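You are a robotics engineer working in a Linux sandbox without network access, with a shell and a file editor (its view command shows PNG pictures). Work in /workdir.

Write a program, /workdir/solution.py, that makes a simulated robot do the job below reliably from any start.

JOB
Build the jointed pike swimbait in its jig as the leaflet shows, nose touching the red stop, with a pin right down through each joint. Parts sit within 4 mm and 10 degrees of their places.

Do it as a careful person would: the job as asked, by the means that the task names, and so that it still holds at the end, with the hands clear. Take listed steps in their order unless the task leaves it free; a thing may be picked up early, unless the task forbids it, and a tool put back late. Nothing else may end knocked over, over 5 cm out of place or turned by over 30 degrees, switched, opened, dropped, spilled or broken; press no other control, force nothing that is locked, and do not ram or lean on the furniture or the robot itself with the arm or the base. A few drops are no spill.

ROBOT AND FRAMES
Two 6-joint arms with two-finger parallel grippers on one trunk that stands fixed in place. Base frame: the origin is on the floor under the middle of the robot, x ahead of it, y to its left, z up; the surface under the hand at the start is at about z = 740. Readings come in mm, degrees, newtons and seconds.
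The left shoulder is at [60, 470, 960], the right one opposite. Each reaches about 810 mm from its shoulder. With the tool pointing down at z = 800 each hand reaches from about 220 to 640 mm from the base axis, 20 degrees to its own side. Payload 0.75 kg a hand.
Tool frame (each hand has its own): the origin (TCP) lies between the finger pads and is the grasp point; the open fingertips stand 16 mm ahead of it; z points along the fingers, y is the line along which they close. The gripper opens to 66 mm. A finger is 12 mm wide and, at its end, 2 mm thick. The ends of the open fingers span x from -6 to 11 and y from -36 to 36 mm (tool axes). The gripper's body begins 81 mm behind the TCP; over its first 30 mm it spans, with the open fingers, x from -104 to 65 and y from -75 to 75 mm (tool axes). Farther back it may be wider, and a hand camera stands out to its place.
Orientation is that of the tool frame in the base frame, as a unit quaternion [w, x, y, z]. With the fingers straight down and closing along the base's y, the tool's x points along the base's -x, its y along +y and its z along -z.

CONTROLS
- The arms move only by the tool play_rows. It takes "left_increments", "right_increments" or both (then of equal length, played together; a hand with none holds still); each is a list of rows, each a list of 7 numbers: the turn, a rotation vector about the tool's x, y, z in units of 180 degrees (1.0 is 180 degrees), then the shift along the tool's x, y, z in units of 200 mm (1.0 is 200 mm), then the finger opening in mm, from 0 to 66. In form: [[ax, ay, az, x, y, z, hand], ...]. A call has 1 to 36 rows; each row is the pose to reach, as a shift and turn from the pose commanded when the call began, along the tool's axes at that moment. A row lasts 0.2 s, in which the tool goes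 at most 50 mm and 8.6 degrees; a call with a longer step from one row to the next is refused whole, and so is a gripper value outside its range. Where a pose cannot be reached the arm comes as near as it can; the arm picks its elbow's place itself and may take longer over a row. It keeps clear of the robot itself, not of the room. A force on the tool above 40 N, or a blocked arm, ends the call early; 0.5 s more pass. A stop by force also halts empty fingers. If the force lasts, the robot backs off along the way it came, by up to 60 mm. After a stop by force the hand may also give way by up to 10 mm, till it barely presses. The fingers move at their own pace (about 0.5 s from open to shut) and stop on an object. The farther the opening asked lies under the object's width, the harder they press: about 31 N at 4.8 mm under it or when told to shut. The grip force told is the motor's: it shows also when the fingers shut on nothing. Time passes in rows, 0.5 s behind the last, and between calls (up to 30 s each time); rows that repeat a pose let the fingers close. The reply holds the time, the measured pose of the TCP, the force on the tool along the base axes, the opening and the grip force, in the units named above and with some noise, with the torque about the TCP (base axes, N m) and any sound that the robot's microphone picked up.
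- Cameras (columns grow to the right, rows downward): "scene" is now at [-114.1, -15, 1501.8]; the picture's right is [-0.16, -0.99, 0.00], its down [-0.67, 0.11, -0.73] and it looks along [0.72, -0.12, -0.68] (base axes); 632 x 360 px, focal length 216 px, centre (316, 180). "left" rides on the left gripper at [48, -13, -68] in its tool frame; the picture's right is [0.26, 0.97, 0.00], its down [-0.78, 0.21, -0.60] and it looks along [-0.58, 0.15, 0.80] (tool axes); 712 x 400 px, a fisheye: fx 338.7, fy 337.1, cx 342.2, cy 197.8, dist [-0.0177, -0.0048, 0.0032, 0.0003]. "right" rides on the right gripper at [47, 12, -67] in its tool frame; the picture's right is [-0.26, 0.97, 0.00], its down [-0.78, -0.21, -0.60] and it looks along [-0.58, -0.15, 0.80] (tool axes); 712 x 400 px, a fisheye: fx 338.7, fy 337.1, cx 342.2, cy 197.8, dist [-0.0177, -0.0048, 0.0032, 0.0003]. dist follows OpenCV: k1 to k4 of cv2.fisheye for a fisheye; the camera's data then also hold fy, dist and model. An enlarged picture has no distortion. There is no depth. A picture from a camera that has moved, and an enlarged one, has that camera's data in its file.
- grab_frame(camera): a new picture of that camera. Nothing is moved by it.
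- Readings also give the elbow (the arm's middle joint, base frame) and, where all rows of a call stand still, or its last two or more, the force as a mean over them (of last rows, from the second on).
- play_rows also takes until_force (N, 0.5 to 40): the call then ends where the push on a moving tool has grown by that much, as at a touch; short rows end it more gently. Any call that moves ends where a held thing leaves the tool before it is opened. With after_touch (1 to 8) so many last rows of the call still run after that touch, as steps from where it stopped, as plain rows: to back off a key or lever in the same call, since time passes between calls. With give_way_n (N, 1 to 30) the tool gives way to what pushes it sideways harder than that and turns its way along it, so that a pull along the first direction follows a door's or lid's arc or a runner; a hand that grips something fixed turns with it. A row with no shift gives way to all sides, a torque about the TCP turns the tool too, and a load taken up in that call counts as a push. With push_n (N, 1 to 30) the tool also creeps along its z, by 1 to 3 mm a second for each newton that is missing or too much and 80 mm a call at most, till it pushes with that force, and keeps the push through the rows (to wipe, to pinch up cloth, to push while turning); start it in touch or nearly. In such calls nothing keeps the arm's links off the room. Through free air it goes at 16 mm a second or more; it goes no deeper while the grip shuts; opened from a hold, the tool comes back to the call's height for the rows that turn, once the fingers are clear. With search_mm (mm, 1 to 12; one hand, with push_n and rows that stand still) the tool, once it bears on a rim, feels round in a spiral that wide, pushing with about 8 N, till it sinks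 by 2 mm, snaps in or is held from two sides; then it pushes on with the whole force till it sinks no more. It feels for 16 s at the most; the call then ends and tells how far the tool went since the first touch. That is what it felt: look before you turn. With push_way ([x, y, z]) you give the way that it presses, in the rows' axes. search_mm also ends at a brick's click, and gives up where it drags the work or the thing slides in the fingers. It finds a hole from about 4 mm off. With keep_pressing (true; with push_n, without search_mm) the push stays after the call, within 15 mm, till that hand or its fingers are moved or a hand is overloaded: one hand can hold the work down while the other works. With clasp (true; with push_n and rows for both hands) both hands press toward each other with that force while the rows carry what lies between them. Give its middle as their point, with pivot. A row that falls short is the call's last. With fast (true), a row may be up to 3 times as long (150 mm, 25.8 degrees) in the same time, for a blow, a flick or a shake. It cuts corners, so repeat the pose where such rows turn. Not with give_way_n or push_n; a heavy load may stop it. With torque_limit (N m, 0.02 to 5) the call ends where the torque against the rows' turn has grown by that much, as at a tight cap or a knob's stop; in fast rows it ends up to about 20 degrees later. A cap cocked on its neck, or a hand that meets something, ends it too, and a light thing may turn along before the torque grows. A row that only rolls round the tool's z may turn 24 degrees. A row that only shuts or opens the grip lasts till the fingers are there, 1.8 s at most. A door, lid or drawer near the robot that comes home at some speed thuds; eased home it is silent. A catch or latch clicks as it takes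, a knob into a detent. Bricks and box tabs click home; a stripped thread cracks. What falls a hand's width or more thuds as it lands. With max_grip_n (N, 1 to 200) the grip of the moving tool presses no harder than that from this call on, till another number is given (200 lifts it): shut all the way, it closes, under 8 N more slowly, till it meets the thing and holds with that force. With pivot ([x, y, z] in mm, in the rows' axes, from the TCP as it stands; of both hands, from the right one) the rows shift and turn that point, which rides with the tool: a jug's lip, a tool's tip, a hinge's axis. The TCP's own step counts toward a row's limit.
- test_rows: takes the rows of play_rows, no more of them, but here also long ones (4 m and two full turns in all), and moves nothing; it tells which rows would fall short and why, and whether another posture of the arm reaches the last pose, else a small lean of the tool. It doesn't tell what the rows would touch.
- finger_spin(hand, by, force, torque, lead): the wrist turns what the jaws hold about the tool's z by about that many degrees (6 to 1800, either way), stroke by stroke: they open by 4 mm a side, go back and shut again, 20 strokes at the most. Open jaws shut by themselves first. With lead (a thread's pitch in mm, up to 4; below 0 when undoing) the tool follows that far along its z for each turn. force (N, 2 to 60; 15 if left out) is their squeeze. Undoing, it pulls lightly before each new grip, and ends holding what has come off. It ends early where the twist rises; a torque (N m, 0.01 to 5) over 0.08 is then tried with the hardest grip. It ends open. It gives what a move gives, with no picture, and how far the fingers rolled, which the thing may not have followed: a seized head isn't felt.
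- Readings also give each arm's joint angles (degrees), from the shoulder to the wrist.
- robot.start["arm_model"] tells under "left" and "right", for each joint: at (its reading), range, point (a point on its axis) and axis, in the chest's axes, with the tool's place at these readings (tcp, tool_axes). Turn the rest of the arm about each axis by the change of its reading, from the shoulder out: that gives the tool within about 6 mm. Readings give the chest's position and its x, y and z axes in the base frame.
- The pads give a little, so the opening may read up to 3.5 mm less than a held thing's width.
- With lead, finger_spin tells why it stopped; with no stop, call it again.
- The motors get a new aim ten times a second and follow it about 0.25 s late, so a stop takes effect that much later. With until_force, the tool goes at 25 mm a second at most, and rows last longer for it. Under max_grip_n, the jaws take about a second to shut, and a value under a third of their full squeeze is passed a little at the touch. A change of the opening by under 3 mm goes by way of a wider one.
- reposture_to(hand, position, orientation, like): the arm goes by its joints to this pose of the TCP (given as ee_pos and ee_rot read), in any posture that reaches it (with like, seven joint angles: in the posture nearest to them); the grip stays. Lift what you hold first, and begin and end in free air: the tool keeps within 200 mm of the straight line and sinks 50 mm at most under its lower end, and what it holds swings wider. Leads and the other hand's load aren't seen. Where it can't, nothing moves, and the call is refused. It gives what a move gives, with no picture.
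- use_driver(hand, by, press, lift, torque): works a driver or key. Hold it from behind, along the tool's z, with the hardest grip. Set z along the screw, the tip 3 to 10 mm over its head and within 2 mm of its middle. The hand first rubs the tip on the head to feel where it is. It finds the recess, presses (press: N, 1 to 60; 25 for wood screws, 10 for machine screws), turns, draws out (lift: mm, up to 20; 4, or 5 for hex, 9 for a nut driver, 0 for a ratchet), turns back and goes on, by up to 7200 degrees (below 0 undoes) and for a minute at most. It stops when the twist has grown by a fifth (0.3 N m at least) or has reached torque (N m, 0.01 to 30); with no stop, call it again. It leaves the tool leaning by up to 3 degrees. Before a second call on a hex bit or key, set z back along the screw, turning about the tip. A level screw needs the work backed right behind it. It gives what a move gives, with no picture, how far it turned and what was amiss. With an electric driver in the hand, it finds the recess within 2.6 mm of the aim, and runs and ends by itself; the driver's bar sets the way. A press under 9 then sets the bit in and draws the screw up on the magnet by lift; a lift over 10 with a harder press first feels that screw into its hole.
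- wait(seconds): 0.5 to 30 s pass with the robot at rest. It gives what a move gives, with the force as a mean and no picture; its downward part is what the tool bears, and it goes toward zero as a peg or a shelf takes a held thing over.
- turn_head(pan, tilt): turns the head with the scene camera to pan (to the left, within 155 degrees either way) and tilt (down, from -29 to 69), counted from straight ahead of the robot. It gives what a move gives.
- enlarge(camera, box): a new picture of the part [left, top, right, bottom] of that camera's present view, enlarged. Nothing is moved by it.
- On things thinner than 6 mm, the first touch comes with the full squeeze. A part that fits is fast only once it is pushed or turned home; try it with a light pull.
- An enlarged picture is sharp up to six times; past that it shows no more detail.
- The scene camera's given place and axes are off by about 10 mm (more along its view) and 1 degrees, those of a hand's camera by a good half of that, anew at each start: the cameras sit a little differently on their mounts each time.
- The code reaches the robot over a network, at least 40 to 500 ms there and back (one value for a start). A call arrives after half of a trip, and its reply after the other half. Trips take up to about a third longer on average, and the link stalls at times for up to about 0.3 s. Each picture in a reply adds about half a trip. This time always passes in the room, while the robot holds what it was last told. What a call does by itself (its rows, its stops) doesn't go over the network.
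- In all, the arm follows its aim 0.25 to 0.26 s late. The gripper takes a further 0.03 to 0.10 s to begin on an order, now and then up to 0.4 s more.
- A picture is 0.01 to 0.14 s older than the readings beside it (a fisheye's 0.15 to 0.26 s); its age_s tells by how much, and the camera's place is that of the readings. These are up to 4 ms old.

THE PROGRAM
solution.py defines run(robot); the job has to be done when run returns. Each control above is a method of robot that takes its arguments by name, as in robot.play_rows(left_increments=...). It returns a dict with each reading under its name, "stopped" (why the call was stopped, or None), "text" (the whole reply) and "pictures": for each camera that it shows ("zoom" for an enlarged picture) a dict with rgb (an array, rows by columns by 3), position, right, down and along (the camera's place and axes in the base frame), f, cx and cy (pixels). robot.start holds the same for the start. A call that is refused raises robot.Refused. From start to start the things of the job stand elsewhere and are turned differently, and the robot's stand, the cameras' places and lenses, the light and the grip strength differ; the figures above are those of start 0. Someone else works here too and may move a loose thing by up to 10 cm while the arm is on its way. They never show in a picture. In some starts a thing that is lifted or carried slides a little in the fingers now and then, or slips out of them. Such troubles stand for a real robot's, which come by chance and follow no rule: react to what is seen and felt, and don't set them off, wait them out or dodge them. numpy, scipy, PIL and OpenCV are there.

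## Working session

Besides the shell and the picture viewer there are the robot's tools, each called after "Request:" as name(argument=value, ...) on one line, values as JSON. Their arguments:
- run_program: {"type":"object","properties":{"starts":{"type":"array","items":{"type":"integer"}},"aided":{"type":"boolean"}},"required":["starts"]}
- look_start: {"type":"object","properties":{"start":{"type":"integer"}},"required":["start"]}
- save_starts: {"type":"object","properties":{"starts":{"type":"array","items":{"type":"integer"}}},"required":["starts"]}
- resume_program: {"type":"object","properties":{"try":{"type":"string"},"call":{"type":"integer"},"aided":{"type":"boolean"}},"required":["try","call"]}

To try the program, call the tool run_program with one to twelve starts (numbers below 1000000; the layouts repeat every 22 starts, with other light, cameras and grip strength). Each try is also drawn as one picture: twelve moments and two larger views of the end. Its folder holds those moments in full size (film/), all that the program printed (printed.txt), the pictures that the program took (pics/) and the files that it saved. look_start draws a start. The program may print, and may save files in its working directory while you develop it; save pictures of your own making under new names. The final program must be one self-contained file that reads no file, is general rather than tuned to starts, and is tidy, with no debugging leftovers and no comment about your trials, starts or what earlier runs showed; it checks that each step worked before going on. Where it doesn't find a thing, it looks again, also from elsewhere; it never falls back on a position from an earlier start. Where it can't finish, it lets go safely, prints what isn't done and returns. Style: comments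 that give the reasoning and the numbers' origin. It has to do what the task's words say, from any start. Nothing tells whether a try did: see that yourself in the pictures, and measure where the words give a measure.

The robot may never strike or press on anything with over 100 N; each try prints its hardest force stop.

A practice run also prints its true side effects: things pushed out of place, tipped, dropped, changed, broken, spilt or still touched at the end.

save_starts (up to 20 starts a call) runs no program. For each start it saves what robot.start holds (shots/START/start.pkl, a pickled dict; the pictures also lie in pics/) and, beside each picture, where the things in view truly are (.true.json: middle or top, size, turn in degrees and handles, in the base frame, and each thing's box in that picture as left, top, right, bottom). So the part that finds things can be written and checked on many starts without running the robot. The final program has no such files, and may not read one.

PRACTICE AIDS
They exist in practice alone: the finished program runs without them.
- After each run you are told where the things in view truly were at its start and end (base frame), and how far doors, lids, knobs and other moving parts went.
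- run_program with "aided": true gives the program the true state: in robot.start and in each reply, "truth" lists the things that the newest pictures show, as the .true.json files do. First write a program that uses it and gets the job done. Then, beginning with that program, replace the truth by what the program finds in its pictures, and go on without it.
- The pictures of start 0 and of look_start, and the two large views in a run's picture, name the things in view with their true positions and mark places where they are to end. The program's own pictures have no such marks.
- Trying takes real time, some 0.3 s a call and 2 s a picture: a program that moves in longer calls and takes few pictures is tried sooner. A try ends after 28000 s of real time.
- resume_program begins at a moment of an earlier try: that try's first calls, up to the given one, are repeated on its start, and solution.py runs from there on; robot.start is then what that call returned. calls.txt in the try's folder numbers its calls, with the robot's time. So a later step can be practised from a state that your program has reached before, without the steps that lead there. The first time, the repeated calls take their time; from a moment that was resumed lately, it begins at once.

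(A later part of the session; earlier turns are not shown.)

```bash
cd /workdir && cat src/e_arm.py src/f_find.py
```

```text
# ---------------------------------------------------------------------------------------------
# The arms: their geometry, where they truly are, and how to bring soft joints to a pose.
# ---------------------------------------------------------------------------------------------

DOWN = np.diag([-1.0, 1.0, -1.0])
OPEN = 66.0

# The hand as balls [x, y, z, radius] in the tool's frame; a finger's y counts from its inner face.
FINGER_BALLS = np.array(
    [[x, y, z, radius] for z, xs, y, radius in (
        (15, (-1.7, 2.6, 7), 0.6, 1), (10, (-2.7, 2.6, 7), 2.2, 2), (4, (-4, 1.5, 7), 4, 3.2), (-4, (-5, 7), 6.4, 4.6),
        (-14, (-7, 7), 9.3, 6.5), (-26, (-9, 9), 13, 9), (-42, (-11, 15), 16, 12), (-62, (-10, 10), 16, 13))
     for x in xs])
BODY_BALLS = np.array(
    [[x, y, -91, 16] for x in (-7, 7) for y in (-60, -36, -12, 12, 36, 60)]  # the fingers' rail
    + [[50, y, -76, 17] for y in (-12, 12)]  # the camera
    + [[-78, y, -120, 27] for y in (-10, 10)] + [[-42, 0, -120, 20]]  # the mount on the other side
    + [[0, 0, -125, 33], [0, 0, -165, 40], [0, 0, -200, 45]], float)  # motor and wrist


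class Trouble(Exception):
    """A step has not worked out; the message says what was seen."""


class Link:
    """Calls the robot and keeps its newest readings."""

    def __init__(self, robot):
        self.robot, self.readings = robot, dict(robot.start)

    def call(self, control, **arguments):
        reply = getattr(self.robot, control)(**arguments)
        self.readings.update(reply)
        return reply

    def picture(self, camera, box=None):
        reply = self.call('enlarge', camera=camera, box=box) if box else self.call('grab_frame', camera=camera)
        return next(iter(reply['pictures'].values()))


class Arm:
    # Link lengths and joint ranges from robot.start['arm_model']; the upper arm has a kink at its end.
    UPPER, FORE, HAND, KINK = 305.9, 299.6, 199.7, 11.31
    FLANGE = turn(Y, -90) @ DOWN
    # The elbow is kept from straightening and the wrist from passing through its straight posture.
    LOWEST = np.array([-175, -104, 24, -150, 8, -175])
    HIGHEST = np.array([175, 70, 178, 150, 126, 175])
    # Friction, measured by turning each joint to and fro: a joint stops PLAY degrees short of its
    # command. The arm's weight adds SAG degrees for each degree that the shoulder leans forward.
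    PLAY, SAG = np.array([0.28, 0.79, 0.45, 0.17, 0.12, 0.26]), np.array([0, -0.015, 0.005, 0, -0.007, 0])
    # What makes the hand lie off its reading: offsets of the six joints, a shift of the shoulder
    # against the frame that the scene camera set up, a turn of the hand, and a rest that holds nearby.
    NEARBY = slack(1.5, 0.35)
    FIRST_DOUBT = block_diag(np.diag(np.radians([1.5, 1, 1, 2.5, 2.5, 2.5]) ** 2), slack([20, 20, 6], 0.7), NEARBY)

    def __init__(self, link, side):
        self.link, self.side = link, side
        self.outward = 1 if side == 'left' else -1
        self.shoulder = np.array([60, 470 * self.outward, 960.0])
        self.command, self.opening = self.reading, OPEN
        self.errors, self.doubt = np.zeros(18), self.FIRST_DOUBT
        self.last_fix = self.joints(self.reading)
        # In free air a joint's command leads it by bias + taken, where taken lies within the play.
        self.bias, self.taken = np.zeros(6), np.zeros(6)
        self.lens = View(link.robot.start['pictures'][side])
        self.mount = inverse(self.reading) @ self.lens.pose
        # The thing in the fingers, its pose in the tool's frame and its width between them.
        self.held, self.grip, self.held_width = None, None, None

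    # ----- geometry

    def chain(self, angles):
        """For joint angles: a point on each joint's axis, the axes, and the tool's pose."""
        base = turn(Z, angles[..., 0])
        upper = base @ turn(Y, angles[..., 1] + self.KINK - 90)
        fore = base @ turn(Y, angles[..., 1] + angles[..., 2] - 90)
        rolled = fore @ turn(X, angles[..., 3])
        bent = rolled @ turn(Y, angles[..., 4])
        tool = bent @ turn(X, angles[..., 5]) @ self.FLANGE
        elbow = self.shoulder + self.UPPER * upper[..., 0]
        wrist = elbow + self.FORE * fore[..., 0]
        points = np.stack(np.broadcast_arrays(self.shoulder, self.shoulder, elbow, wrist, wrist, wrist), -2)
        axes = np.stack([base[..., 2], base[..., 1], base[..., 1], fore[..., 0], rolled[..., 1], bent[..., 0]], -2)
        return points, axes, pose(wrist + self.HAND * tool[..., 2], tool)

    def joints(self, tool):
        """The joint angles for a pose; if it is too far, the elbow comes out straight."""
        wrist = place_of(tool) - self.HAND * tool[..., :3, 2] - self.shoulder
        reach = np.clip(norm(wrist), 60, self.UPPER + self.FORE - 0.01)
        heading = np.degrees(np.arctan2(wrist[..., 1], wrist[..., 0]))
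        rise = np.degrees(np.arcsin(unit(wrist)[..., 2])
                          + np.arccos((self.UPPER ** 2 + reach ** 2 - self.FORE ** 2) / (2 * self.UPPER * reach)))
        bend = np.degrees(np.arccos((reach ** 2 - self.UPPER ** 2 - self.FORE ** 2) / (2 * self.UPPER * self.FORE)))
        rest = turn(Y, rise - bend) @ turn(Z, -heading) @ axes_of(tool) @ self.FLANGE.T
        hand = np.degrees([np.arctan2(rest[..., 1, 0], -rest[..., 2, 0]), np.arccos(np.clip(rest[..., 0, 0], -1, 1)),
                           np.arctan2(rest[..., 0, 1], rest[..., 0, 2])])
        return np.stack([heading, 90 - self.KINK - rise, bend + self.KINK, *hand], -1)

    def freedom(self, angles):
        """The degrees that are left to the nearest end of a joint's range."""
        return np.minimum(angles - self.LOWEST, self.HIGHEST - angles).min(-1)

    def balls(self, tool, opening, forearm=False):
        """The centres and radii of balls that fill the hand at a pose or at a stack of poses."""
        fingers = [(FINGER_BALLS + [0, opening / 2, 0, 0]) * [1, side, 1, 1] for side in (-1, 1)]
        hand = np.vstack([*fingers, BODY_BALLS])
        centres, radii = carry(tool, hand[:, :3]), hand[:, 3]
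        if forearm:
            elbow, wrist = np.split(self.chain(self.joints(tool))[0][..., 2:4, :], 2, -2)
            centres = np.concatenate([centres, wrist + np.linspace(0.15, 1, 6)[:, None] * (elbow - wrist)], -2)
            radii = np.r_[radii, np.full(6, 45)]
        return centres, radii

    # ----- where the hand truly is

    @property
    def reading(self):
        w, x, y, z = self.link.readings[self.side + '_ee_rot']
        return pose(self.link.readings[self.side + '_ee_pos'], Rotation.from_quat([x, y, z, w]).as_matrix())

    @property
    def width(self):
        return self.link.readings[self.side + '_width']

    @property
    def tool(self):
        return self.truth_of(self.reading)

    def effect(self, angles):
        """The tool's twist for each of the 18 errors, and the share of the nearby one that holds here."""
        points, axes, tool = self.chain(angles)
        effect = np.zeros(angles.shape[:-1] + (6, 18))
        effect[..., :6] = np.swapaxes(np.concatenate([np.cross(axes, place_of(tool)[..., None, :] - points), axes], -1), -1, -2)
        effect[..., :3, 6:9], effect[..., 3:, 9:12], effect[..., 12:] = np.eye(3), axes_of(tool), np.eye(6)
        share = np.exp(-norm((angles - self.last_fix) / [30, 40, 60, 60, 60, 120]))
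        return effect, np.where(np.arange(18) < 12, 1, share[..., None])

    def offset(self, reading):
        effect, kept = self.effect(self.joints(reading))
        return (effect @ (kept * self.errors)[..., None])[..., 0]

    def truth_of(self, reading):
        return twisted(reading, self.offset(reading), place_of(reading))

    def reading_for(self, tool, rounds=4):
        reading = tool
        for _ in range(rounds):
            reading = twisted(tool, -self.offset(reading), place_of(tool))
        return reading

    def expected(self):
        """The errors and their covariance as they hold here, and how they move the camera."""
        effect, kept = self.effect(self.joints(self.reading))
        doubt = self.doubt * np.outer(kept, kept)
        doubt[12:, 12:] += (1 - kept[-1] ** 2) * self.NEARBY + slack(0.3, 0.1)
        doubt[6:8, 6:8] += 0.3 ** 2 * np.eye(2)  # the board is loose and may creep
        lever = axes_of(self.tool) @ place_of(self.mount)
        effect[:3] += np.cross(effect[3:].T, lever).T
        return kept * self.errors, doubt, effect

    def learn(self, view):
        """Kalman step: takes over where a fit has found the camera, for a view just taken."""
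        errors, doubt, effect = self.expected()
        before = effect @ doubt @ effect.T
        gain = doubt @ effect.T @ np.linalg.inv(before)
        self.errors = errors + gain @ twist_between(self.tool @ self.mount, view.pose)
        self.doubt = doubt - gain @ (before - view.doubt) @ gain.T
        self.last_fix = self.joints(self.reading)
        self.follow()

    def is_placed(self):
        """Whether the camera's place is known to a few mm here."""
        _, doubt, effect = self.expected()
        return np.trace((effect @ doubt @ effect.T)[:3, :3]) < 4 ** 2

    def follow(self):
        if self.held:
            self.held.pose = self.tool @ self.grip

    # ----- the camera

    def fingers(self, tool):
        return [Thing(shape, tool @ pose([0, side * self.width / 2, 0])) for side, shape in FINGERS.items()]

    def look(self, point=None, width=None):
        """A new picture, if a point is given of a field so many mm wide round it."""
        self.lens.pose = self.tool @ self.mount
        view = View(self.link.picture(self.side, None if point is None else self.lens.box_round(point, width)))
        _, doubt, effect = self.expected()
        view.pose, view.doubt = self.tool @ self.mount, effect @ doubt @ effect.T
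        view.riders = [(finger.shape, finger.pose) for finger in self.fingers(inverse(self.mount))]
        self.follow()
        return view

    def find_mount(self, view):
        """The camera sits some mm off its given place. The open fingers in its picture tell where."""
        given, fingers, tips = self.mount, self.fingers(np.eye(4)), np.array([2.5, 0, 8])
        view.riders, tries = [], []
        for back in (-12, -6, 0, 6, 12):
            view.pose = shifted(given, back * unit(place_of(given)))
            for _ in range(2):
                view.pose = shifted(view.pose, tips - carry(slide(view, fingers, 15)[0], tips))
            fit([view], fingers, {view: (given, slack(6, 0.4))}, 4)
            tries.append((min(view.match(finger)[0] for finger in fingers), view.pose))
        score, mount = max(tries, key=lambda found: found[0])
        if score > 0.5:
            self.mount = mount
        return score > 0.5

    # ----- moving

    def play(self, commands, hold=0, **options):
        """Plays commanded poses, with steps put in where a row would be too long."""
        steps = []
        for goal in commands:
            last = steps[-1] if steps else self.command
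            count = int(max(norm(place_of(goal) - place_of(last)) / 48, angle_between(goal, last) / 8.4)) + 1
            steps.extend(between(last, goal, np.arange(1, count + 1) / count))
        steps += steps[-1:] * hold
        for change in np.diff(self.joints(np.array([self.command, *steps])), axis=0):
            self.taken = np.clip(self.taken + change, -self.PLAY, self.PLAY)
        while steps:
            # A row's turn is counted from the call's start and must stay under half a turn.
            batch = list(itertools.takewhile(lambda step: angle_between(step, self.command) < 160, steps[:36]))
            relative = inverse(self.command) @ np.array(batch)
            rows = np.c_[rotation_vector(relative) / np.pi, place_of(relative) / 200, np.full(len(batch), self.opening)]
            reply = self.link.call('play_rows', **{self.side + '_increments': rows.tolist()}, **options)
            self.command, steps = batch[-1], steps[len(batch):]
            self.follow()
            if reply['stopped'] or 'out of reach' in reply['text']:
                self.command = self.reading
                raise Trouble(f"the {self.side} arm was stopped ({reply['stopped'] or 'out of reach'})")

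    def play_joints(self, angles, **options):
        self.play(self.chain(np.clip(angles, self.LOWEST - 6, self.HIGHEST - 0.3))[2], **options)

    def sweep(self, angles):
        """Moves through rows of joint angles in free air, each command ahead by the sag and the play."""
        change = np.diff(angles, axis=0, prepend=[self.joints(self.reading)])
        self.play_joints(angles + self.SAG * angles[:, 1:2] + self.PLAY * np.clip(change / 0.1, -1, 1), hold=1)
        self.bias = self.joints(self.command) - self.joints(self.reading) - self.taken

    def turn_joints(self, changes, **options):
        """Turns the joints on from where they are. One that has to turn back first crosses its play."""
        angles = self.joints(self.reading)
        # A command that is farther ahead than friction explains is pressing on something: ease that off.
        free = self.bias + self.taken
        ahead = np.clip(self.joints(self.command) - angles, free - 1, free + 1)
        crossing = np.where(abs(changes[-1]) > self.PLAY / 6, np.sign(changes[-1]) * self.PLAY - self.taken, 0)
        self.play_joints(angles + ahead + crossing + changes, **options)

    def glide(self, goal, step=8.0, **options):
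        """Moves the tool straight to a true pose near by."""
        start, goal = self.reading, self.reading_for(goal)
        count = int(max(norm(place_of(goal) - place_of(start)) / step, angle_between(start, goal) / 4)) + 1
        angles = self.joints(between(start, goal, np.arange(1, count + 1) / count))
        self.turn_joints(angles - self.joints(start), **options)

    def nudge(self, shift, point):
        """Shifts a point of the tool by a few mm, with the least turning of the joints that stick most."""
        points, axes, tool = self.chain(self.joints(self.reading))
        levers = np.radians(np.cross(axes, carry(tool, point) - points))
        ease = levers * np.array([1, 0.4, 1, 0.5, 1, 0.1])[:, None]
        self.turn_joints((ease @ np.linalg.solve(levers.T @ ease, shift))[None])

    def settle(self, goal, point=(2.5, 0, 11), within=1.0, height=1.5, tries=8):
        """Brings a point of the tool to its place. Each move ends some tenths of a mm off by chance,
        but a joint at rest stays put: so it corrects by a part of the miss till one try is good."""
        for _ in range(tries):
            miss = carry(goal, point) - carry(self.tool, point)
            if norm(miss) > 6 or angle_between(goal, self.tool) > 2:
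                self.glide(goal)
            elif norm(miss[:2]) > within or abs(miss[2]) > height:
                self.nudge(miss * np.where(abs(miss) > 1.5, 0.8, 0.5), point)
            else:
                return True
        return False

    def land(self, goal, point, within, tries=8):
        """Comes down on a pose, ready to go on downward, and goes round again till a point of the tool
        is near enough. The slant takes every joint across its play; it lies where nothing can be touched."""
        reading = self.reading_for(goal)
        outward = unit((place_of(goal) - self.shoulder) * [1, 1, 0])
        slant = 12 * np.cross(Z, outward) - 5 * outward
        path = np.outer([0, 1, 1, 0.5, 0, 0, 0], slant) + np.outer([28, 40, 40, 28, 16, 6, 0], Z)
        # The waist has no part in going down: backed into the middle of its play, it can't creep on.
        back = np.radians(0.8 * self.PLAY[0]) * np.cross(Z, place_of(goal) - self.shoulder)
        angles = self.joints(reading)
        if self.freedom(angles) < -3:
            raise Trouble(f'the {self.side} arm does not reach')
        taken = np.clip(angles - self.joints(shifted(reading, path[1])), -self.PLAY, self.PLAY)
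        command = self.chain(angles + self.bias + taken)[2]
        for attempt in range(tries):
            command = shifted(command, (0 if attempt else 3) * Z)
            self.play([shifted(self.command, 22 * Z), *shifted(command, path), shifted(command, back)])
            miss = carry(goal, point) - carry(self.tool, point)
            if norm(miss[:2]) < within and -3.5 < miss[2] < 3:
                return True
            command = shifted(command, miss * (0.6 if attempt else 1))
        return False

    def sink(self, goal, point, force=8):
        """Goes on straight down till a point of the tool is at its goal's height, or till the tool
        presses with about so many N, which is one for each mm that it lags. True if it got there."""
        lead = (place_of(self.reading) - place_of(self.command))[2]
        for _ in range(12):
            miss = carry(goal, point) - carry(self.tool, point)
            lag = (place_of(self.reading) - place_of(self.command))[2] - lead
            if miss[2] > -1 or lag > force:
                break
            way = np.r_[0.6 * miss[:2], max(miss[2] - 1, -7, lag - force - 2)]
            self.play(shifted(self.command, np.outer([1 / 3, 2 / 3, 1], way)))
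        return miss[2] > -1

    def relax(self):
        """Stops pressing, so that the hand doesn't jump when it lets go."""
        self.play_joints((self.joints(self.reading) + self.bias)[None])
        self.taken = np.zeros(6)

    def set_fingers(self, opening, force=200):
        self.opening = float(np.clip(opening, 0, OPEN))
        self.play([self.command], hold=1, max_grip_n=force)


# ---------------------------------------------------------------------------------------------
# Finding the bench and the loose parts.
# ---------------------------------------------------------------------------------------------

# How a segment can lie: upright, on either flank, or standing on its rear end.
RESTS = {'upright': np.eye(3), 'left flank': turn(X, -90), 'right flank': turn(X, 90), 'end': turn(Y, 90)}


def colour_masks(view):
    """The blue of the mat and the green of the segments. In the view's two colour channels the mat
    reads about (0.15, -0.33), the table (-0.26, 0.44) and a segment (0.24, 0.5)."""
    _, greenness, yellowness = cv2.GaussianBlur(view.level(0), (0, 0), 1.0).transpose(2, 0, 1)
    return (yellowness < -0.15) & (greenness > -0.05), (greenness > 0.03) & (yellowness > 0.18)


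def patches(mask, least):
    """The pixels of each connected patch that has at least so many, the largest first."""
    count, labels, stats, _ = cv2.connectedComponentsWithStats(np.uint8(mask))
    order = sorted(range(1, count), key=lambda label: -stats[label, cv2.CC_STAT_AREA])
    return [np.argwhere(labels == label)[:, ::-1] for label in order if stats[label, cv2.CC_STAT_AREA] >= least]


def find_bench(view):
    """The bench in a scene picture, or None. The view is moved a little to stand right against it."""
    mats = patches(colour_masks(view)[0], 0.01 * view.size.prod())
    if not mats:
        return None
    flat = view.on_level(cv2.convexHull(np.int32(mats[0]))[:, 0], BOARD_Z)
    corners = cv2.boxPoints(cv2.minAreaRect(np.float32(flat[:, :2])))
    side = max(corners[1] - corners[0], corners[2] - corners[1], key=norm)
    given, tries = view.pose, []
    for way in (side, -side):
        axes = turn(Z, np.degrees(np.arctan2(way[1], way[0])))
        middle = axes @ [(BOARD[0] + BOARD[1]) / 2, (BOARD[2] + BOARD[3]) / 2, 0]
        bench = Thing(BENCH, pose(np.r_[corners.mean(0), CHANNEL_Z] - middle, axes), slack([30, 30, 0.1], [0.01, 0.01, 3]))
        view.pose = given
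        fit([view], [bench], {**beliefs(bench), view: (given, slack(15, 1.2))}, 20)
        tries.append((view.match(bench, within=1.2)[0], bench, view.pose))
    score, bench, view.pose = max(tries, key=lambda found: found[0])
    return bench if score > 0.55 else None


def inside_board(bench, points):
    """How many mm inside the board's edge a point lies, as seen from above."""
    x, y, _ = np.moveaxis(carry(inverse(bench.pose), points), -1, 0)
    return np.min([x - BOARD[0], BOARD[1] - x, y - BOARD[2], BOARD[3] - y], 0)


def resting(bench, shape, axes, spot):
    """The pose of a shape with its middle over a spot, let down on the board or the table."""
    points = (shape.surface - shape.centre) @ np.swapaxes(axes, -1, -2)
    ground = np.where(inside_board(bench, points + spot) > 0, BOARD_Z, TABLE_Z)
    height = (ground - points[..., 2]).max(-1)
    return pose(spot * [1, 1, 0] + height[..., None] * Z - axes @ shape.centre, axes)


def laid(view, bench, shape, axes, pixel):
    """A thing that shows at a pixel. Across the board's edge it tips outward as long as it sinks."""
    spot = view.on_level(pixel, BOARD_Z + 15)
    for _ in range(2):
        inward = unit(inside_board(bench, spot + np.eye(3)) - inside_board(bench, spot))
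        on_edge = abs(inside_board(bench, spot)) < shape.radius
        poses = resting(bench, shape, turn(np.cross(inward, Z), np.arange(0, 24 if on_edge else 1, 3)) @ axes, spot)
        heights = carry(poses, shape.centre)[:, 2]
        lowest = np.argmax(np.diff(heights, append=np.inf) > 0)
        spot = view.on_level(pixel, heights[lowest])
    doubt = slack([10, 10, 2], [8, 8, 15]) if on_edge else slack([10, 10, 0.7], [4, 4, 15])
    return Thing(shape, pose(spot - axes_of(poses[lowest]) @ shape.centre, axes_of(poses[lowest])), doubt)


def recognise(view, bench, pixel, colour, shape, obstacles):
    """Tries a shape in every way that it can lie at a pixel. Gives the best score and its thing.
    colour marks the pixels that have the shape's colour."""
    around = np.zeros(colour.shape, np.uint8)
    cv2.circle(around, np.int32(pixel), int(36 / view.pixel_mm(view.on_level(pixel, BOARD_Z + 15))), 1, -1)
    wanted = colour & (around > 0)

    def filling(thing):
        """The share of the colour near by that the thing covers; less if little of it is coloured."""
        cover = view.cover(thing)
        return (cover & wanted).sum() / (wanted.sum() + 1) * min(1, 0.4 + (cover & colour).sum() / (cover.sum() + 1))

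    tries, fits = [], []
    for rest, yaw in itertools.product(RESTS.values(), range(0, 360, 15)):
        thing = laid(view, bench, shape, turn(Z, yaw) @ rest, pixel)
        motion, score = slide(view, [thing], 16)
        thing.pose = motion @ thing.pose
        tries.append((score * filling(thing), turn(Z, yaw) @ rest, view.pixels(thing.centre)))
    for _, axes, at in sorted(tries, key=lambda found: -found[0])[:8]:
        thing = laid(view, bench, shape, axes, at)
        fit([view], [thing], beliefs(thing), 5, obstacles)
        fits.append((view.match(thing, obstacles)[0] * np.sqrt(filling(thing)), thing))
    return max(fits, key=lambda found: found[0])
```

```bash
cd /workdir && cat src/g_plan.py
```

```text
# ---------------------------------------------------------------------------------------------
# Planning: what is in the way, which grasps serve, and where a camera gets a clear view.
# ---------------------------------------------------------------------------------------------


class Room:
    """What is believed to be where."""

    def __init__(self, bench, arms):
        self.bench, self.arms, self.parts = bench, arms, {}
        # The leaflet stands at least 25 mm behind the board and leans back; the robot has a base plate.
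        self.scenery = [Thing(plain_box(-200, 450, 0, 60, 0, 300), bench.pose @ pose([0, 186, -28], turn(X, -18))),
                        Thing(plain_box(-300, 185, -650, 650, 700, 840), np.eye(4))]

    @property
    def things(self):
        return [self.bench, *self.parts.values()]

    def gaps(self, centres, radii, ignore=()):
        """The least gap between some balls and the room, counted up to 30 mm, for stacks of balls."""
        radii = np.broadcast_to(radii, centres.shape[:-1])
        gaps = np.minimum(centres[..., 2] - TABLE_Z - radii, 30)
        for thing in self.things + self.scenery:
            if thing not in ignore:
                local = carry(inverse(thing.pose), centres)
                near = np.maximum(thing.shape.low - local, local - thing.shape.high).max(-1) - radii < gaps
                gaps[near] = np.minimum(gaps[near], thing.shape.distance(local[near]) - radii[near])
        return gaps.min(-1)

    def other_than(self, arm):
        return next(other for other in self.arms if other is not arm)

    def gaps_to_other(self, arm, tools):
        """The least gap between the arm, at each of some poses, and the other arm where it is."""
        other = self.other_than(arm)
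        (mine, my_radii), (its, its_radii) = arm.balls(tools, OPEN, True), other.balls(other.tool, other.width, True)
        gaps = cdist(mine.reshape(-1, 3), its) - its_radii
        return (gaps.min(1).reshape(mine.shape[:-1]) - my_radii).min(-1)

    def route(self, arm, goal):
        """Rows of joint angles to a pose: straight in the joints, lifted over what is in the way."""
        start, end = arm.joints(arm.reading), arm.joints(arm.reading_for(goal))
        drawn_in = [0, -25, 25, 0, 0, 0]  # the shoulder back and the elbow bent
        shares = np.linspace(0, 1, 61)
        hump = np.minimum(1, 1.5 * np.sin(np.pi * shares))
        for lift, draw in sorted(itertools.product((0, 25, 50, 80, 120), (0, 0.3, 0.6, 1)), key=lambda way: way[0] + 90 * way[1]):
            readings = shifted(arm.chain(start + np.outer(shares, end - start) + draw * np.outer(hump, drawn_in))[2],
                               lift * np.outer(hump, Z))
            angles, tools = arm.joints(readings), arm.truth_of(readings)
            gaps = self.gaps(*arm.balls(tools, arm.width, True), [arm.held])
            gaps = np.minimum(gaps, self.gaps_to_other(arm, tools) - 10)
            if arm.held:
                gaps = np.minimum(gaps, self.gaps(carry(tools @ arm.grip, arm.held.shape.surface[::6]), 1, [arm.held]))
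            # Under way the arm trails its command, so it needs more room than at either end.
            needed = np.minimum(22, np.minimum(gaps[0] + 60 * shares, gaps[-1] + 60 * shares[::-1]) - 2)
            limit = min(0, *arm.freedom(angles[[0, -1]])) - 0.1
            if np.all(gaps > needed) and arm.freedom(angles).min() > limit and abs(np.diff(angles, axis=0)).max() < 15:
                rows = np.maximum(norm(np.diff(place_of(tools), axis=0)) / 44, angle_between(tools[1:], tools[:-1]) / 7.6)
                rows = np.r_[0, np.cumsum(rows + 1e-6)]
                # Half a row at the start, and a half and a quarter at the end, ease the arm in and out.
                steps = np.r_[0.5, np.ones(int(rows[-1])), 0.5, 0.25]
                at = np.cumsum(steps) * rows[-1] / steps.sum()
                return np.transpose([np.interp(at, rows, column) for column in angles.T])
        return None

    def strain(self, arm, tools):
        """A cost for being near the ends of the joints' ranges; infinite out of reach."""
        angles = arm.joints(arm.reading_for(tools, 2))
        freedom = arm.freedom(angles)
        stretch = (55 / np.maximum(angles[..., 2], 20)) ** 3  # a stretched arm lands less exactly
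        return np.where(freedom > 1.5, 12 / np.maximum(freedom, 1.5) + stretch, np.inf)

    def viewpoints(self, arm, points, across=None):
        """Poses from which the hand's camera sees some points, best first; across another view, if given."""
        heading, tilt, roll, upward, distance = grid(range(0, 360, 15), (0, 20, 40, 55), (0, 60, -60, 120, -120, 180),
                                                     (0, 18, 32), (150, 190, 240))
        axes = turn(Z, heading) @ turn(Y, -tilt) @ DOWN @ turn(Z, roll)
        sights = (axes @ axes_of(arm.mount) @ turn(X, upward))[..., 2]
        eyes = points.mean(0) - sights * distance[:, None]
        tools = pose(eyes - axes @ place_of(arm.mount), axes)
        travel = abs(arm.joints(tools) - arm.joints(arm.reading)).max(-1)
        cost = self.strain(arm, tools) + distance / 40 + travel / 60 + ((angle_of(sights, -Z) - 55) / 20) ** 2
        if across is not None:
            cost += 10 * (unit(sights * [1, 1, 0]) @ unit(across * [1, 1, 0])) ** 2
        other = self.other_than(arm)
        blockers, radii = other.balls(other.tool, other.width, True)
        for index in np.argsort(cost)[:min(400, np.isfinite(cost).sum())]:
            tool, eye = tools[index], eyes[index]
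            if self.gaps(*arm.balls(tool, OPEN, True)) < 15 or self.gaps_to_other(arm, tool) < 35:
                continue
            lines = points[:, None] + np.linspace(0.05, 1, 40)[:, None] * (eye - points[:, None])
            covers = [*arm.fingers(tool), *(thing for thing in self.things if thing.distance(points).min() > 6)]
            if (cdist(lines.reshape(-1, 3), blockers) > radii).all() and not any(c.hides(points, eye).any() for c in covers):
                yield tool


class Grasps:
    """Ways to hold a part: poses of the tool in the part's frame, each with the width held."""

    def __init__(self, *families):
        """A family is (point of the part, its depth along the fingers, closing axis, width, pitches)."""
        poses, widths, points = [], [], []
        for point, depth, closing, width, pitches in families:
            for side in (1, -1):
                axes = turn(closing, np.array(pitches)) @ np.array([-X, closing, np.cross(-X, closing)]).T
                axes = axes * [side, side, 1]
                poses.extend(pose(point - axes @ [2.5, 0, depth], axes))
                widths += [width] * len(pitches)
                points += [point] * len(pitches)
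        self.poses, self.widths, self.points = np.array(poses), np.array(widths), np.array(points, float)


def segment_grasps(flank_x, flank_width, back_x, back_height):
    """Across the flanks where they are widest, or across back and underside, near the centre of mass."""
    all_round = range(0, 360, 10)
    return Grasps(([flank_x, 0, 22], 11, Y, flank_width, all_round),
                  ([back_x, 0, back_height / 2], 12, Z, back_height, all_round))


GRASPS = {
    'head': segment_grasps(47, 26.3, 55, 40.3),
    'chest': segment_grasps(33, 27.8, 33, 44.4),
    'belly': segment_grasps(30, 27.2, 30, 44.4),
    'tail': segment_grasps(27, 23.0, 24, 40.5),
    'pin': Grasps(([0, 0, -PIN_HEAD / 2], 12.5, Y, 7.2, range(-60, -20, 5))),
    'tail fin': Grasps(*((point, 11, Y, 3.7, range(-65, 70, 5)) for point in ([22, 0, 2], [32, 0, 5], [42, 0, 11]))),
    'dorsal fin': Grasps(([4, 0, 10], 12, Y, 3.5, range(-65, 70, 5))),
}


class Station:
    """A place at which a part is taken or left: the part's poses there, any of which will do.
    At a pick-up the fingers may also come askew, since the part turns as they close."""

    def __init__(self, poses, askew=((0, 0),), rise=50.0):
        self.poses, self.askew, self.rise = np.reshape(poses, (-1, 4, 4)), np.array(askew, float), rise

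    def rate(self, room, arm, part, grasps):
        """For each grasp the cost of its best tool pose here, and that pose."""
        lean, twist = self.askew.T
        tips = pose([2.5, 0, 11])
        skew = tips @ pose(axes=turn(X, lean) @ turn(Z, twist)) @ inverse(tips)
        tools = (self.poses[None, :, None] @ grasps.poses[:, None, None] @ skew).reshape(len(grasps.poses), -1, 4, 4)
        tilt = angle_of(tools[..., :3, 2], -Z)
        cost = (tilt / 35) ** 2 + np.tile(norm(self.askew) / 4 + (norm(self.askew) / 8) ** 2, len(self.poses))
        cost[(tilt > 66) | (abs(tools[..., 2, 1]) > 0.45)] = np.inf
        for height in (0, self.rise):
            usable = np.isfinite(cost)
            cost[usable] += room.strain(arm, shifted(tools[usable], height * Z)) / 2
        # Only each grasp's best few poses are worth the test for room.
        cost[cost > np.sort(cost, 1)[:, :12][:, -1:]] = np.inf
        for width in np.unique(grasps.widths):
            usable = np.isfinite(cost) & (grasps.widths == width)[:, None]
            if usable.any():
                way_in = shifted(tools[usable][:, None], np.outer([0, 0.25, 0.5, 1], self.rise * Z))
                centres, radii = arm.balls(way_in, wide_enough(width))
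                # The fingers come down beside the part, but the hand's body has to clear the part too.
                body = carry(inverse(self.poses[0]), centres[..., -len(BODY_BALLS):, :])
                gap = np.minimum(room.gaps(centres, radii, [part]), (part.shape.distance(body) - BODY_BALLS[:, 3]).min(-1)).min(-1)
                cost[usable] += np.where(gap > 0, 8 / (1 + np.maximum(gap, 0)), np.inf)
        best = cost.argmin(1)
        return cost[np.arange(len(cost)), best], tools[np.arange(len(cost)), best]


def wide_enough(width):
    return min(OPEN, width + 16)


def relay_stations(room, part, kind):
    """Free spots at which a part can be put down to be taken anew, by the other hand or another way."""
    shape, spots = part.shape, [[352, y, 0] for y in range(-180, 360, 60)]
    spots += [carry(room.bench.pose, [x, y, 0]) for x in (-160, -90, 400) for y in (-20, 50)]
    spots = np.array(spots, float)
    spots = spots[abs(inside_board(room.bench, spots)) > 45]
    tops = spots * [1, 1, 0] + (BOARD_Z + 45) * Z
    spots = spots[room.gaps(tops[:, None] + 45 * np.c_[circle(0, 0, 1, 8), np.zeros(8)], 15, [part]) > 8]
    rests = [RESTS['upright'], RESTS['end']] if kind in SEGMENTS else []
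    return [Station(resting(room.bench, shape, turn(Z, yaw) @ rest, spot))
            for spot in spots for rest in rests for yaw in range(0, 360, 30)]


Carry = collections.namedtuple('Carry', 'arm grasp width take leave station')


def next_carry(room, part, kind, start, goal, banned=()):
    """The first carry of the cheapest way from one station to another, over up to three relays."""
    grasps = GRASPS[kind]
    for stations in (lambda: [start, goal], lambda: [start, goal, *relay_stations(room, part, kind)]):
        stations = stations()
        rated = [[station.rate(room, arm, part, grasps) for station in stations] for arm in room.arms]
        costs = np.array([[cost for cost, _ in row] for row in rated])  # by arm, station and grasp
        for arm, grasp in banned:
            costs[room.arms.index(arm), 0, grasp] = np.inf
        to_go = np.where(np.arange(len(stations)) == 1, 0, np.inf)
        for _ in range(3):
            onward = (costs + to_go[:, None]).min(1)
            to_go[2:] = 20 + (costs[:, 2:] + onward[:, None]).min((0, 2))
        total = costs[:, :1] + costs + to_go[:, None]
        arm, station, grasp = np.unravel_index(total.argmin(), total.shape)
        if total.min() < (25 if len(stations) == 2 and kind in SEGMENTS else np.inf):
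            return Carry(room.arms[arm], grasp, grasps.widths[grasp], rated[arm][0][1][grasp],
                         rated[arm][station][1][grasp], stations[station])
    raise Trouble(f'no hand can bring the {kind} to its place')
```

```bash
cd /workdir && cat src/h_hands.py src/i_job.py
```

```text
# ---------------------------------------------------------------------------------------------
# Looking, travelling, taking and leaving.
# ---------------------------------------------------------------------------------------------


def kind_of(name):
    return name.rstrip(' 123')


class Hands:
    """Both arms and the cameras at work in the room."""

    def __init__(self, robot):
        self.link = Link(robot)
        self.arms = [Arm(self.link, side) for side in ('left', 'right')]
        self.room = self.scene_lens = None
        self.scene_fix = np.eye(4)  # takes the scene camera's given pose to the one that suits the bench
        self.built = []  # the names of the parts that are in their places

    @property
    def anchors(self):
        return [self.room.bench, *(self.room.parts[name] for name in self.built)]

    # ----- travelling

    def travel(self, arm, goal):
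        """Takes a hand through free air to a pose; the other hand makes way if need be."""
        angles = self.room.route(arm, goal)
        other = self.room.other_than(arm)
        if angles is None and not self.is_parked(other):
            self.park(other)
            angles = self.room.route(arm, goal)
        if angles is None:
            raise Trouble(f'no free way for the {arm.side} arm')
        arm.sweep(angles)
        self.check_hold(arm)

    @staticmethod
    def parking(arm):
        """Beside the table's work area and out of the scene camera's view of it."""
        return pose([330, 540 * arm.outward, 1000], DOWN)

    def is_parked(self, arm):
        return norm(place_of(arm.reading) - place_of(self.parking(arm))) < 80

    def park(self, arm):
        if not self.is_parked(arm):
            angles = self.room.route(arm, self.parking(arm)) if self.room else None
            if angles is None:
                start, end = arm.joints(arm.reading), arm.joints(self.parking(arm))
                angles = start + np.linspace(0, 1, 13)[1:, None] * (end - start)
            arm.sweep(angles)

    def make_room(self, arm, tools):
        """Parks the other hand if it is near any of the poses that this one is going to."""
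        if self.room.gaps_to_other(arm, np.array(tools)).min() < 30:
            self.park(self.room.other_than(arm))

    # ----- the scene camera

    def scene_view(self, point, width):
        lens = self.scene_lens
        middle, half = lens.pixels(carry(inverse(self.scene_fix), point)), width / 2 / lens.pixel_mm(point)
        half = np.array([half, half * lens.size[1] / lens.size[0]])
        middle = np.clip(middle, half, lens.size - half)
        view = View(self.link.picture('scene', [int(n) for n in (*(middle - half), *(middle + half))]))
        view.pose = self.scene_fix @ view.pose
        return view

    def find_room(self):
        """Finds the bench, looking straight ahead first, and notes the parts that stand in its holders."""
        for pan, tilt in ((5, 50), (-15, 45), (25, 45), (5, 60)):
            self.link.call('turn_head', pan=pan, tilt=tilt)
            self.scene_lens = View(self.link.picture('scene'))
            mats = patches(colour_masks(self.scene_lens)[0], 300)
            for middle in (self.scene_lens.on_level(mat.mean(0), BOARD_Z) for mat in mats):
                if not 250 < middle[0] < 900:
                    continue
                view = self.scene_view(middle, 1100)
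                given = view.pose
                bench = find_bench(view)
                if bench:
                    self.scene_fix, self.room = view.pose @ inverse(given), Room(bench, self.arms)
                    for name, place in HOLDERS.items():
                        self.room.parts[name] = Thing(SHAPES[kind_of(name)], bench.pose @ pose(place), slack([1, 1, 0.7], 4))
                    return view
        raise Trouble('the board with the jig is nowhere to be seen')

    def survey(self, overview=None):
        """Finds the segments that are not built in yet."""
        room = self.room
        if overview is None:
            for arm in self.arms:
                self.park(arm)
            overview = self.scene_view(carry(room.bench.pose, [127, 20, 0]), 1100)
        wanted = [name for name in SEGMENTS if name not in self.built]
        for name in wanted:
            room.parts.pop(name, None)
        spots = self.green_spots(overview)
        while spots and wanted:
            view = self.scene_view(spots[0], 470)
            in_sight = [spot for spot in self.green_spots(view) if view.shows(spot, 60)]
            spots = [spot for spot in spots[1:] if not view.shows(spot, 70)]
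            for _ in range(len(wanted) + len(in_sight)):
                if not in_sight or not wanted:
                    break
                spot = in_sight.pop(0)
                found = {name: recognise(view, room.bench, view.pixels(spot), self.free_green(view), SHAPES[name], room.things)
                         for name in wanted}
                name = max(found, key=lambda name: found[name][0])
                if found[name][0] > 0.55:
                    room.parts[name] = found[name][1]
                    wanted.remove(name)
                    # Two segments that touch make one patch: what is left of it is the other one.
                    in_sight = [spot for spot in self.green_spots(view) if view.shows(spot, 60)]

    def free_green(self, view):
        green = colour_masks(view)[1]
        for name, part in self.room.parts.items():
            if name in SEGMENTS:
                green &= cv2.dilate(np.uint8(view.cover(part)), np.ones((5, 5))) == 0
        return green

    def green_spots(self, view):
        """The middles of green patches that no known segment explains and that aren't on the leaflet."""
        spots = []
        for patch in patches(self.free_green(view), 12):
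            spot = view.on_level(patch.mean(0), BOARD_Z + 15)
            x, y, _ = carry(inverse(self.room.bench.pose), spot)
            if len(patch) * view.pixel_mm(spot) ** 2 > 200 and -260 < y < (190 if -190 < x < 430 else 300):
                spots.append(spot)
        return spots

    # ----- the hands' cameras

    def align(self, view, reach, rolls=(0,), scales=(1,)):
        """Moves a view till the bench and what is built lie right in it; tells how well they do."""
        believed, anchors, things = beliefs(view), self.anchors, self.room.things
        view.pose = inverse(slide(view, anchors, reach, things, rolls, scales)[0]) @ view.pose
        if reach > 20:
            view.pose = inverse(slide(view, anchors, 12, things, (-2, 0, 2), (0.97, 1, 1.03))[0]) @ view.pose
        fit([view], anchors, believed, min(reach, 7), things)
        shares, lengths = np.transpose([view.match(anchor, things) for anchor in anchors])
        return shares @ lengths / (lengths.sum() + 20)

    def look(self, arm, point=None, width=None):
        """A picture from a hand, set right against the bench. The arm learns from it where it is."""
        view = arm.look(point, width)
        believed = view.pose, view.doubt
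        # How far off the things ahead may show, from the doubt in the camera's place and aim.
        blur = np.sqrt(np.trace(view.doubt[:3, :3])) + 150 * np.sqrt(np.trace(view.doubt[3:, 3:]))
        for reach in (min(4 + 2 * blur, 60), 60):
            wide = reach > 20
            if self.align(view, reach, *([(-8, -4, 0, 4, 8), (0.92, 1, 1.08)] if wide else [])) > 0.4:
                arm.learn(view)
                break
            view.pose, view.doubt = believed
        return view

    def prepare(self, arm):
        """Finds the camera's mount, and the arm's errors from two views of the jig."""
        jig = carry(self.room.bench.pose, [[60 if arm.side == 'left' else 240, y, 0] for y in (-20, 20)])
        arm.opening, sight, mounted = OPEN, None, False
        for looks in range(1, 6):
            self.travel(arm, next(tool for tool in self.room.viewpoints(arm, jig + 50 * Z, sight)))
            mounted = mounted or arm.find_mount(arm.look())
            sight = self.look(arm).pose[:3, 2]
            if mounted and looks >= 2 and arm.is_placed():
                return
        raise Trouble(f"the {arm.side} hand's camera can't make out the jig")

    def track(self, views, part, reach):
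        """Fits a part that should be within reach mm of its believed pose; tells how well it shows."""
        believed, things = beliefs(part), self.room.things
        part.pose = slide(views[0], [part], reach, things)[0] @ part.pose
        fit(views, [part], believed, 3, things)
        return match(views, part, things)

    def measure_grip(self, arm, views):
        """The pads fix the held part across them; along them it may have shifted and turned."""
        part = arm.held
        part.doubt = slack([2.5, 0.8, 2.5], [3, 8, 3], axes_of(arm.tool))
        if self.track(views, part, 8) < 0.45:
            raise Trouble(f"the part in the {arm.side} hand isn't where it should be")
        arm.grip = inverse(arm.tool) @ part.pose

    # ----- taking and leaving

    def check_hold(self, arm):
        if arm.held and arm.width < 0.3 * arm.held_width - 0.5:
            arm.held = None
            raise Trouble(f'a part has slipped out of the {arm.side} hand')

    def take(self, name, plan, rise):
        """Looks at a part from above its grasp, then grips and lifts it. False if it had moved."""
        arm, part, grasps = plan.arm, self.room.parts[name], GRASPS[kind_of(name)]
        planned = part.pose
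        self.make_room(arm, [plan.take, shifted(plan.take, rise * Z)])
        arm.opening = OPEN
        self.travel(arm, shifted(plan.take, 55 * Z))
        views = [self.look(arm)]
        if name not in SEGMENTS:
            views = [self.look(arm, part.centre, 90)]
        else:
            part.doubt = part.doubt + slack([3, 3, 1], [1, 1, 3])
        if self.track(views, part, 12 if name in SEGMENTS else 3) < 0.45:
            del self.room.parts[name]
            return False
        point = carry(planned, grasps.points[plan.grasp])
        moved = carry(part.pose, grasps.points[plan.grasp]) - point
        goal = part.pose @ inverse(planned) @ plan.take if name in SEGMENTS else shifted(plan.take, moved)
        if norm(moved) > 8 or angle_between(goal, plan.take) > 10:
            return False
        arm.opening = wide_enough(plan.width)
        arm.settle(shifted(goal, 28 * Z), within=2.5, height=6)
        arm.settle(shifted(goal, 6 * Z), within=1.5, height=3)
        arm.settle(goal, within=1.2, height=1.2)
        arm.set_fingers(0)
        if not plan.width - 4 < arm.width < plan.width + 3 or arm.width < 0.6:
            arm.set_fingers(wide_enough(plan.width))
            arm.glide(shifted(goal, 55 * Z))
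            raise Trouble(f'the fingers shut to {arm.width:.1f} mm instead of on the {name}')
        # The pads have centred the part and turned it square to them.
        grip, point = inverse(arm.tool) @ part.pose, grasps.points[plan.grasp]
        if kind_of(name) == 'pin':
            swing = np.cross(grip[:3, 2], unit(grip[:3, 2] * [1, 0, 1]))
        else:
            swing = np.cross(axes_of(grip) @ grasps.poses[plan.grasp][:3, 1], Y)
        grip = shifted(turned_about(grip, spin(swing), carry(grip, point)), -carry(grip, point) * Y)
        arm.held, arm.grip, arm.held_width = part, grip, plan.width
        arm.glide(shifted(goal, 22 * Z), step=5)
        arm.glide(shifted(goal, rise * Z), step=15)
        self.check_hold(arm)
        return True

    def release(self, arm, width):
        """Opens the fingers a little, where they are, and lifts them clear."""
        arm.relax()
        arm.held = None
        arm.set_fingers(wide_enough(width))
        arm.glide(shifted(arm.tool, 55 * Z), step=12)

    def lower(self, arm, place):
        """Lets the held part down on its place. The grip eases, so that the part can lie flat."""
        part = arm.held
        point = carry(arm.grip, part.pivot)
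        for height, within in ((14, 2.0), (3, 1.0)):
            arm.settle(shifted(place, height * Z) @ inverse(arm.grip), point, within, height / 3 + 0.5)
        arm.glide(shifted(place, -1.5 * Z) @ inverse(arm.grip), step=2)
        arm.set_fingers(0, force=4)


# ---------------------------------------------------------------------------------------------
# The job, in the leaflet's order.
# ---------------------------------------------------------------------------------------------

STEPS = ('head', 'chest', 'pin 1', 'belly', 'pin 2', 'tail', 'pin 3', 'tail fin', 'dorsal fin')
SPINS = pose(axes=turn(Z, np.arange(0, 360, 10)))  # a pin may be turned any way about its shaft
ASKEW = list(itertools.product((0, -8, 8, -16, 16, -24, 24), (0, -12, 12, -24, 24)))

# For each part that goes into a hole: its leading point, and how far that goes down from the mouth.
ENTRIES = {'pin': ([0, 0, -PIN_LENGTH], PIN_LENGTH - PIN_HEAD), 'tail fin': ([0, 0, -10.3], 24.0),
           'dorsal fin': ([0, 0, -15], 13.5)}


class Job(Hands):
    def host_of(self, name):
        """The segment that a pin or fin goes into."""
        return SEGMENTS[int(name[-1]) - 1] if kind_of(name) == 'pin' else 'tail'

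    def place_for(self, name):
        """Where a part belongs, going by where the parts before it have come to lie."""
        bench, parts = self.room.bench.pose, self.room.parts
        if name == 'head':
            return bench
        if name in SEGMENTS:
            ahead = SEGMENTS[SEGMENTS.index(name) - 1]
            x, y, _ = carry(inverse(bench) @ parts[ahead].pose, [HOLE_X[ahead], 0, 20])
            # The eye's play lets each joint come a little back toward the channel's middle.
            return bench @ pose([x - EYE_X, y - np.clip(y, -0.5, 0.5), 0])
        host = self.host_of(name)
        spot = {'pin': [HOLE_X.get(host), 0, SEAT_Z + PIN_HEAD], 'tail fin': [BEAD_SLOT_X, 0, 21.6],
                'dorsal fin': [DORSAL_SLOT_X, 0, 41.5]}[kind_of(name)]
        return parts[host].pose @ pose(spot)

    def fetch(self, name, goal):
        """Gets a part into a hand that can bring it to a station, by way of relays if need be."""
        for _ in range(8):
            if name not in self.room.parts:
                self.survey()
            if name not in self.room.parts:
                raise Trouble(f'the {name} is nowhere to be seen')
            part, kind = self.room.parts[name], kind_of(name)
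            start = Station(part.pose @ SPINS) if kind == 'pin' else Station(part.pose, ASKEW)
            plan = next_carry(self.room, part, kind, start, goal)
            if not self.take(name, plan, 60):
                continue
            arm = plan.arm
            self.make_room(arm, [plan.leave, shifted(plan.leave, 60 * Z)])
            self.travel(arm, shifted(plan.leave, 52 * Z))
            if plan.station is goal:
                return plan
            self.measure_grip(arm, [self.look(arm)])
            self.lower(arm, plan.station.poses[0])
            self.release(arm, plan.width)
            part.pose, part.doubt = plan.station.poses[0], slack([3, 3, 1], 4)
        raise Trouble(f'the {name} keeps getting away')

    def add_segment(self, name):
        """Sets a segment down in the channel behind its place and slides it home."""
        # The tongue reaches 12 mm into the fork, and has to come down clear of it.
        run_up = pose([7 if name == 'head' else 20, 0, 0])
        plan = self.fetch(name, Station(self.place_for(name) @ run_up))
        arm, part = plan.arm, self.room.parts[name]
        self.measure_grip(arm, [self.look(arm)])
        place = self.place_for(name)
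        arm.settle(shifted(place @ run_up, 16 * Z) @ inverse(arm.grip), within=2.5, height=4)
        self.measure_grip(arm, [self.look(arm)])
        self.lower(arm, place @ run_up)
        self.slide_home(arm, place)
        self.release(arm, plan.width)
        part.pose, part.doubt = place, slack([3, 2, 0.3], [2, 0.5, 3], axes_of(place))
        view = self.look(arm)
        self.track([view], part, 10)
        self.built.append(name)
        self.review([view])

    def slide_home(self, arm, place):
        """Slides the lightly held segment along the floor; at the end it slips a little in the fingers."""
        along = place[:3, 0]
        goal = shifted(place, -1.5 * Z - 1.5 * along) @ inverse(arm.grip)
        left = (place_of(arm.tool) - place_of(goal)) @ along
        for behind in [*np.arange(left - 6, 2, -6), 0, 0]:
            arm.glide(shifted(goal, behind * along), step=2)

    def watch(self, arm, points):
        """Brings the other hand to look at some points along this one's closing axis."""
        watcher = self.room.other_than(arm)
        watcher.opening = OPEN
        for tool in itertools.islice(self.room.viewpoints(watcher, points, np.cross(Z, arm.tool[:3, 1])), 6):
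            angles = self.room.route(watcher, tool)
            if angles is not None:
                watcher.sweep(angles)
                self.look(watcher)
                return watcher
        raise Trouble('the other hand finds no place to watch from')

    def review(self, views, *others):
        """Fits the fish anew, since its loose segments get nudged; pins and fins go with them."""
        parts = self.room.parts
        segments = [parts[name] for name in self.built if name in SEGMENTS]
        seats = {name: inverse(parts[self.host_of(name)].pose) @ parts[name].pose
                 for name in self.built if name not in SEGMENTS}
        for segment in segments:
            segment.doubt = slack([1.5, 1.5, 0.2], [1.5, 0.3, 1.5], axes_of(segment.pose))
        fit(views, [*others, *segments, self.room.bench], beliefs(*others, *segments, *views), 2, self.room.things)
        for name, seat in seats.items():
            parts[name].pose = parts[self.host_of(name)].pose @ seat

    def sight(self, name, arm, watcher):
        """Measures the held part against the segment that it goes into, with both hands' cameras."""
        part, (tip, depth) = arm.held, ENTRIES[kind_of(name)]
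        middle = (part.centre + carry(self.place_for(name), tip) + depth * Z) / 2
        views = [self.look(hand, middle, 95) for hand in (watcher, arm)]
        self.measure_grip(arm, views)
        part.doubt = slack(1, 3)
        self.review(views, part)
        arm.grip = inverse(views[1].pose @ inverse(arm.mount)) @ part.pose
        arm.learn(views[1])
        return views

    def tool_for(self, name, arm, height):
        """The tool's pose that holds the part so many mm straight over its place."""
        place = self.place_for(name)
        if kind_of(name) == 'pin':
            swing = spin(np.cross(arm.held.pose[:3, 2], place[:3, 2]))
            place = pose(place_of(place), swing @ axes_of(arm.held.pose))
        return place @ pose(height * Z) @ inverse(arm.grip)

    def tip_of(self, name):
        """Where the leading point of a pin or fin is, from the middle of its hole's mouth."""
        tip, depth = ENTRIES[kind_of(name)]
        return carry(self.room.parts[name].pose, tip) - carry(self.place_for(name) @ pose(depth * Z), tip)

    def add_insert(self, name):
        kind = kind_of(name)
        tip, depth = ENTRIES[kind]
        place = shifted(self.place_for(name), (6 if kind == 'pin' else 2) * Z)
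        plan = self.fetch(name, Station(place @ SPINS if kind == 'pin' else place))
        arm, part = plan.arm, self.room.parts[name]
        self.look(arm)
        arm.glide(self.tool_for(name, arm, depth + 15))
        mouth = carry(self.place_for(name), tip) + depth * Z
        watcher = self.watch(arm, mouth + np.outer([4, 15, 30], Z))
        self.sight(name, arm, watcher)
        arm.settle(self.tool_for(name, arm, depth + 12), within=3, height=3)
        for _ in range(8):
            arm.land(self.tool_for(name, arm, depth + 4), carry(arm.grip, tip), 0.8)
            self.sight(name, arm, watcher)
            if norm(self.tip_of(name)[:2]) > 1.0:
                continue
            arm.sink(self.tool_for(name, arm, depth - 5), carry(arm.grip, tip), 6)
            self.sight(name, arm, watcher)
            if self.tip_of(name)[2] < -3:
                break
        else:
            raise Trouble(f"the {name} doesn't find its hole")
        # The fingers stop short of the segment's back; once through the eye, a pin drops by itself.
        arm.sink(self.tool_for(name, arm, 12 if kind == 'pin' else -2), [2.5, 0, 11], 10)
        self.release(arm, plan.width)
        part.pose, part.doubt = self.place_for(name), slack([0.5, 0.5, 5], 3)
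        view = self.look(watcher, mouth, 95)
        self.review([view])
        self.track([view], part, 6)
        self.built.append(name)

    def begin(self):
        for arm in self.arms:
            self.park(arm)
        self.survey(self.find_room())
        for arm in reversed(self.arms):
            self.prepare(arm)
            if arm.side == 'right':
                self.park(arm)

    def step(self, name):
        if name in SEGMENTS:
            self.add_segment(name)
        else:
            self.add_insert(name)

    def work(self):
        if self.room is None:
            self.begin()
        for name in STEPS:
            if name not in self.built:
                self.step(name)
        for arm in self.arms:
            self.park(arm)


def run(robot):
    Job(robot).work()
```

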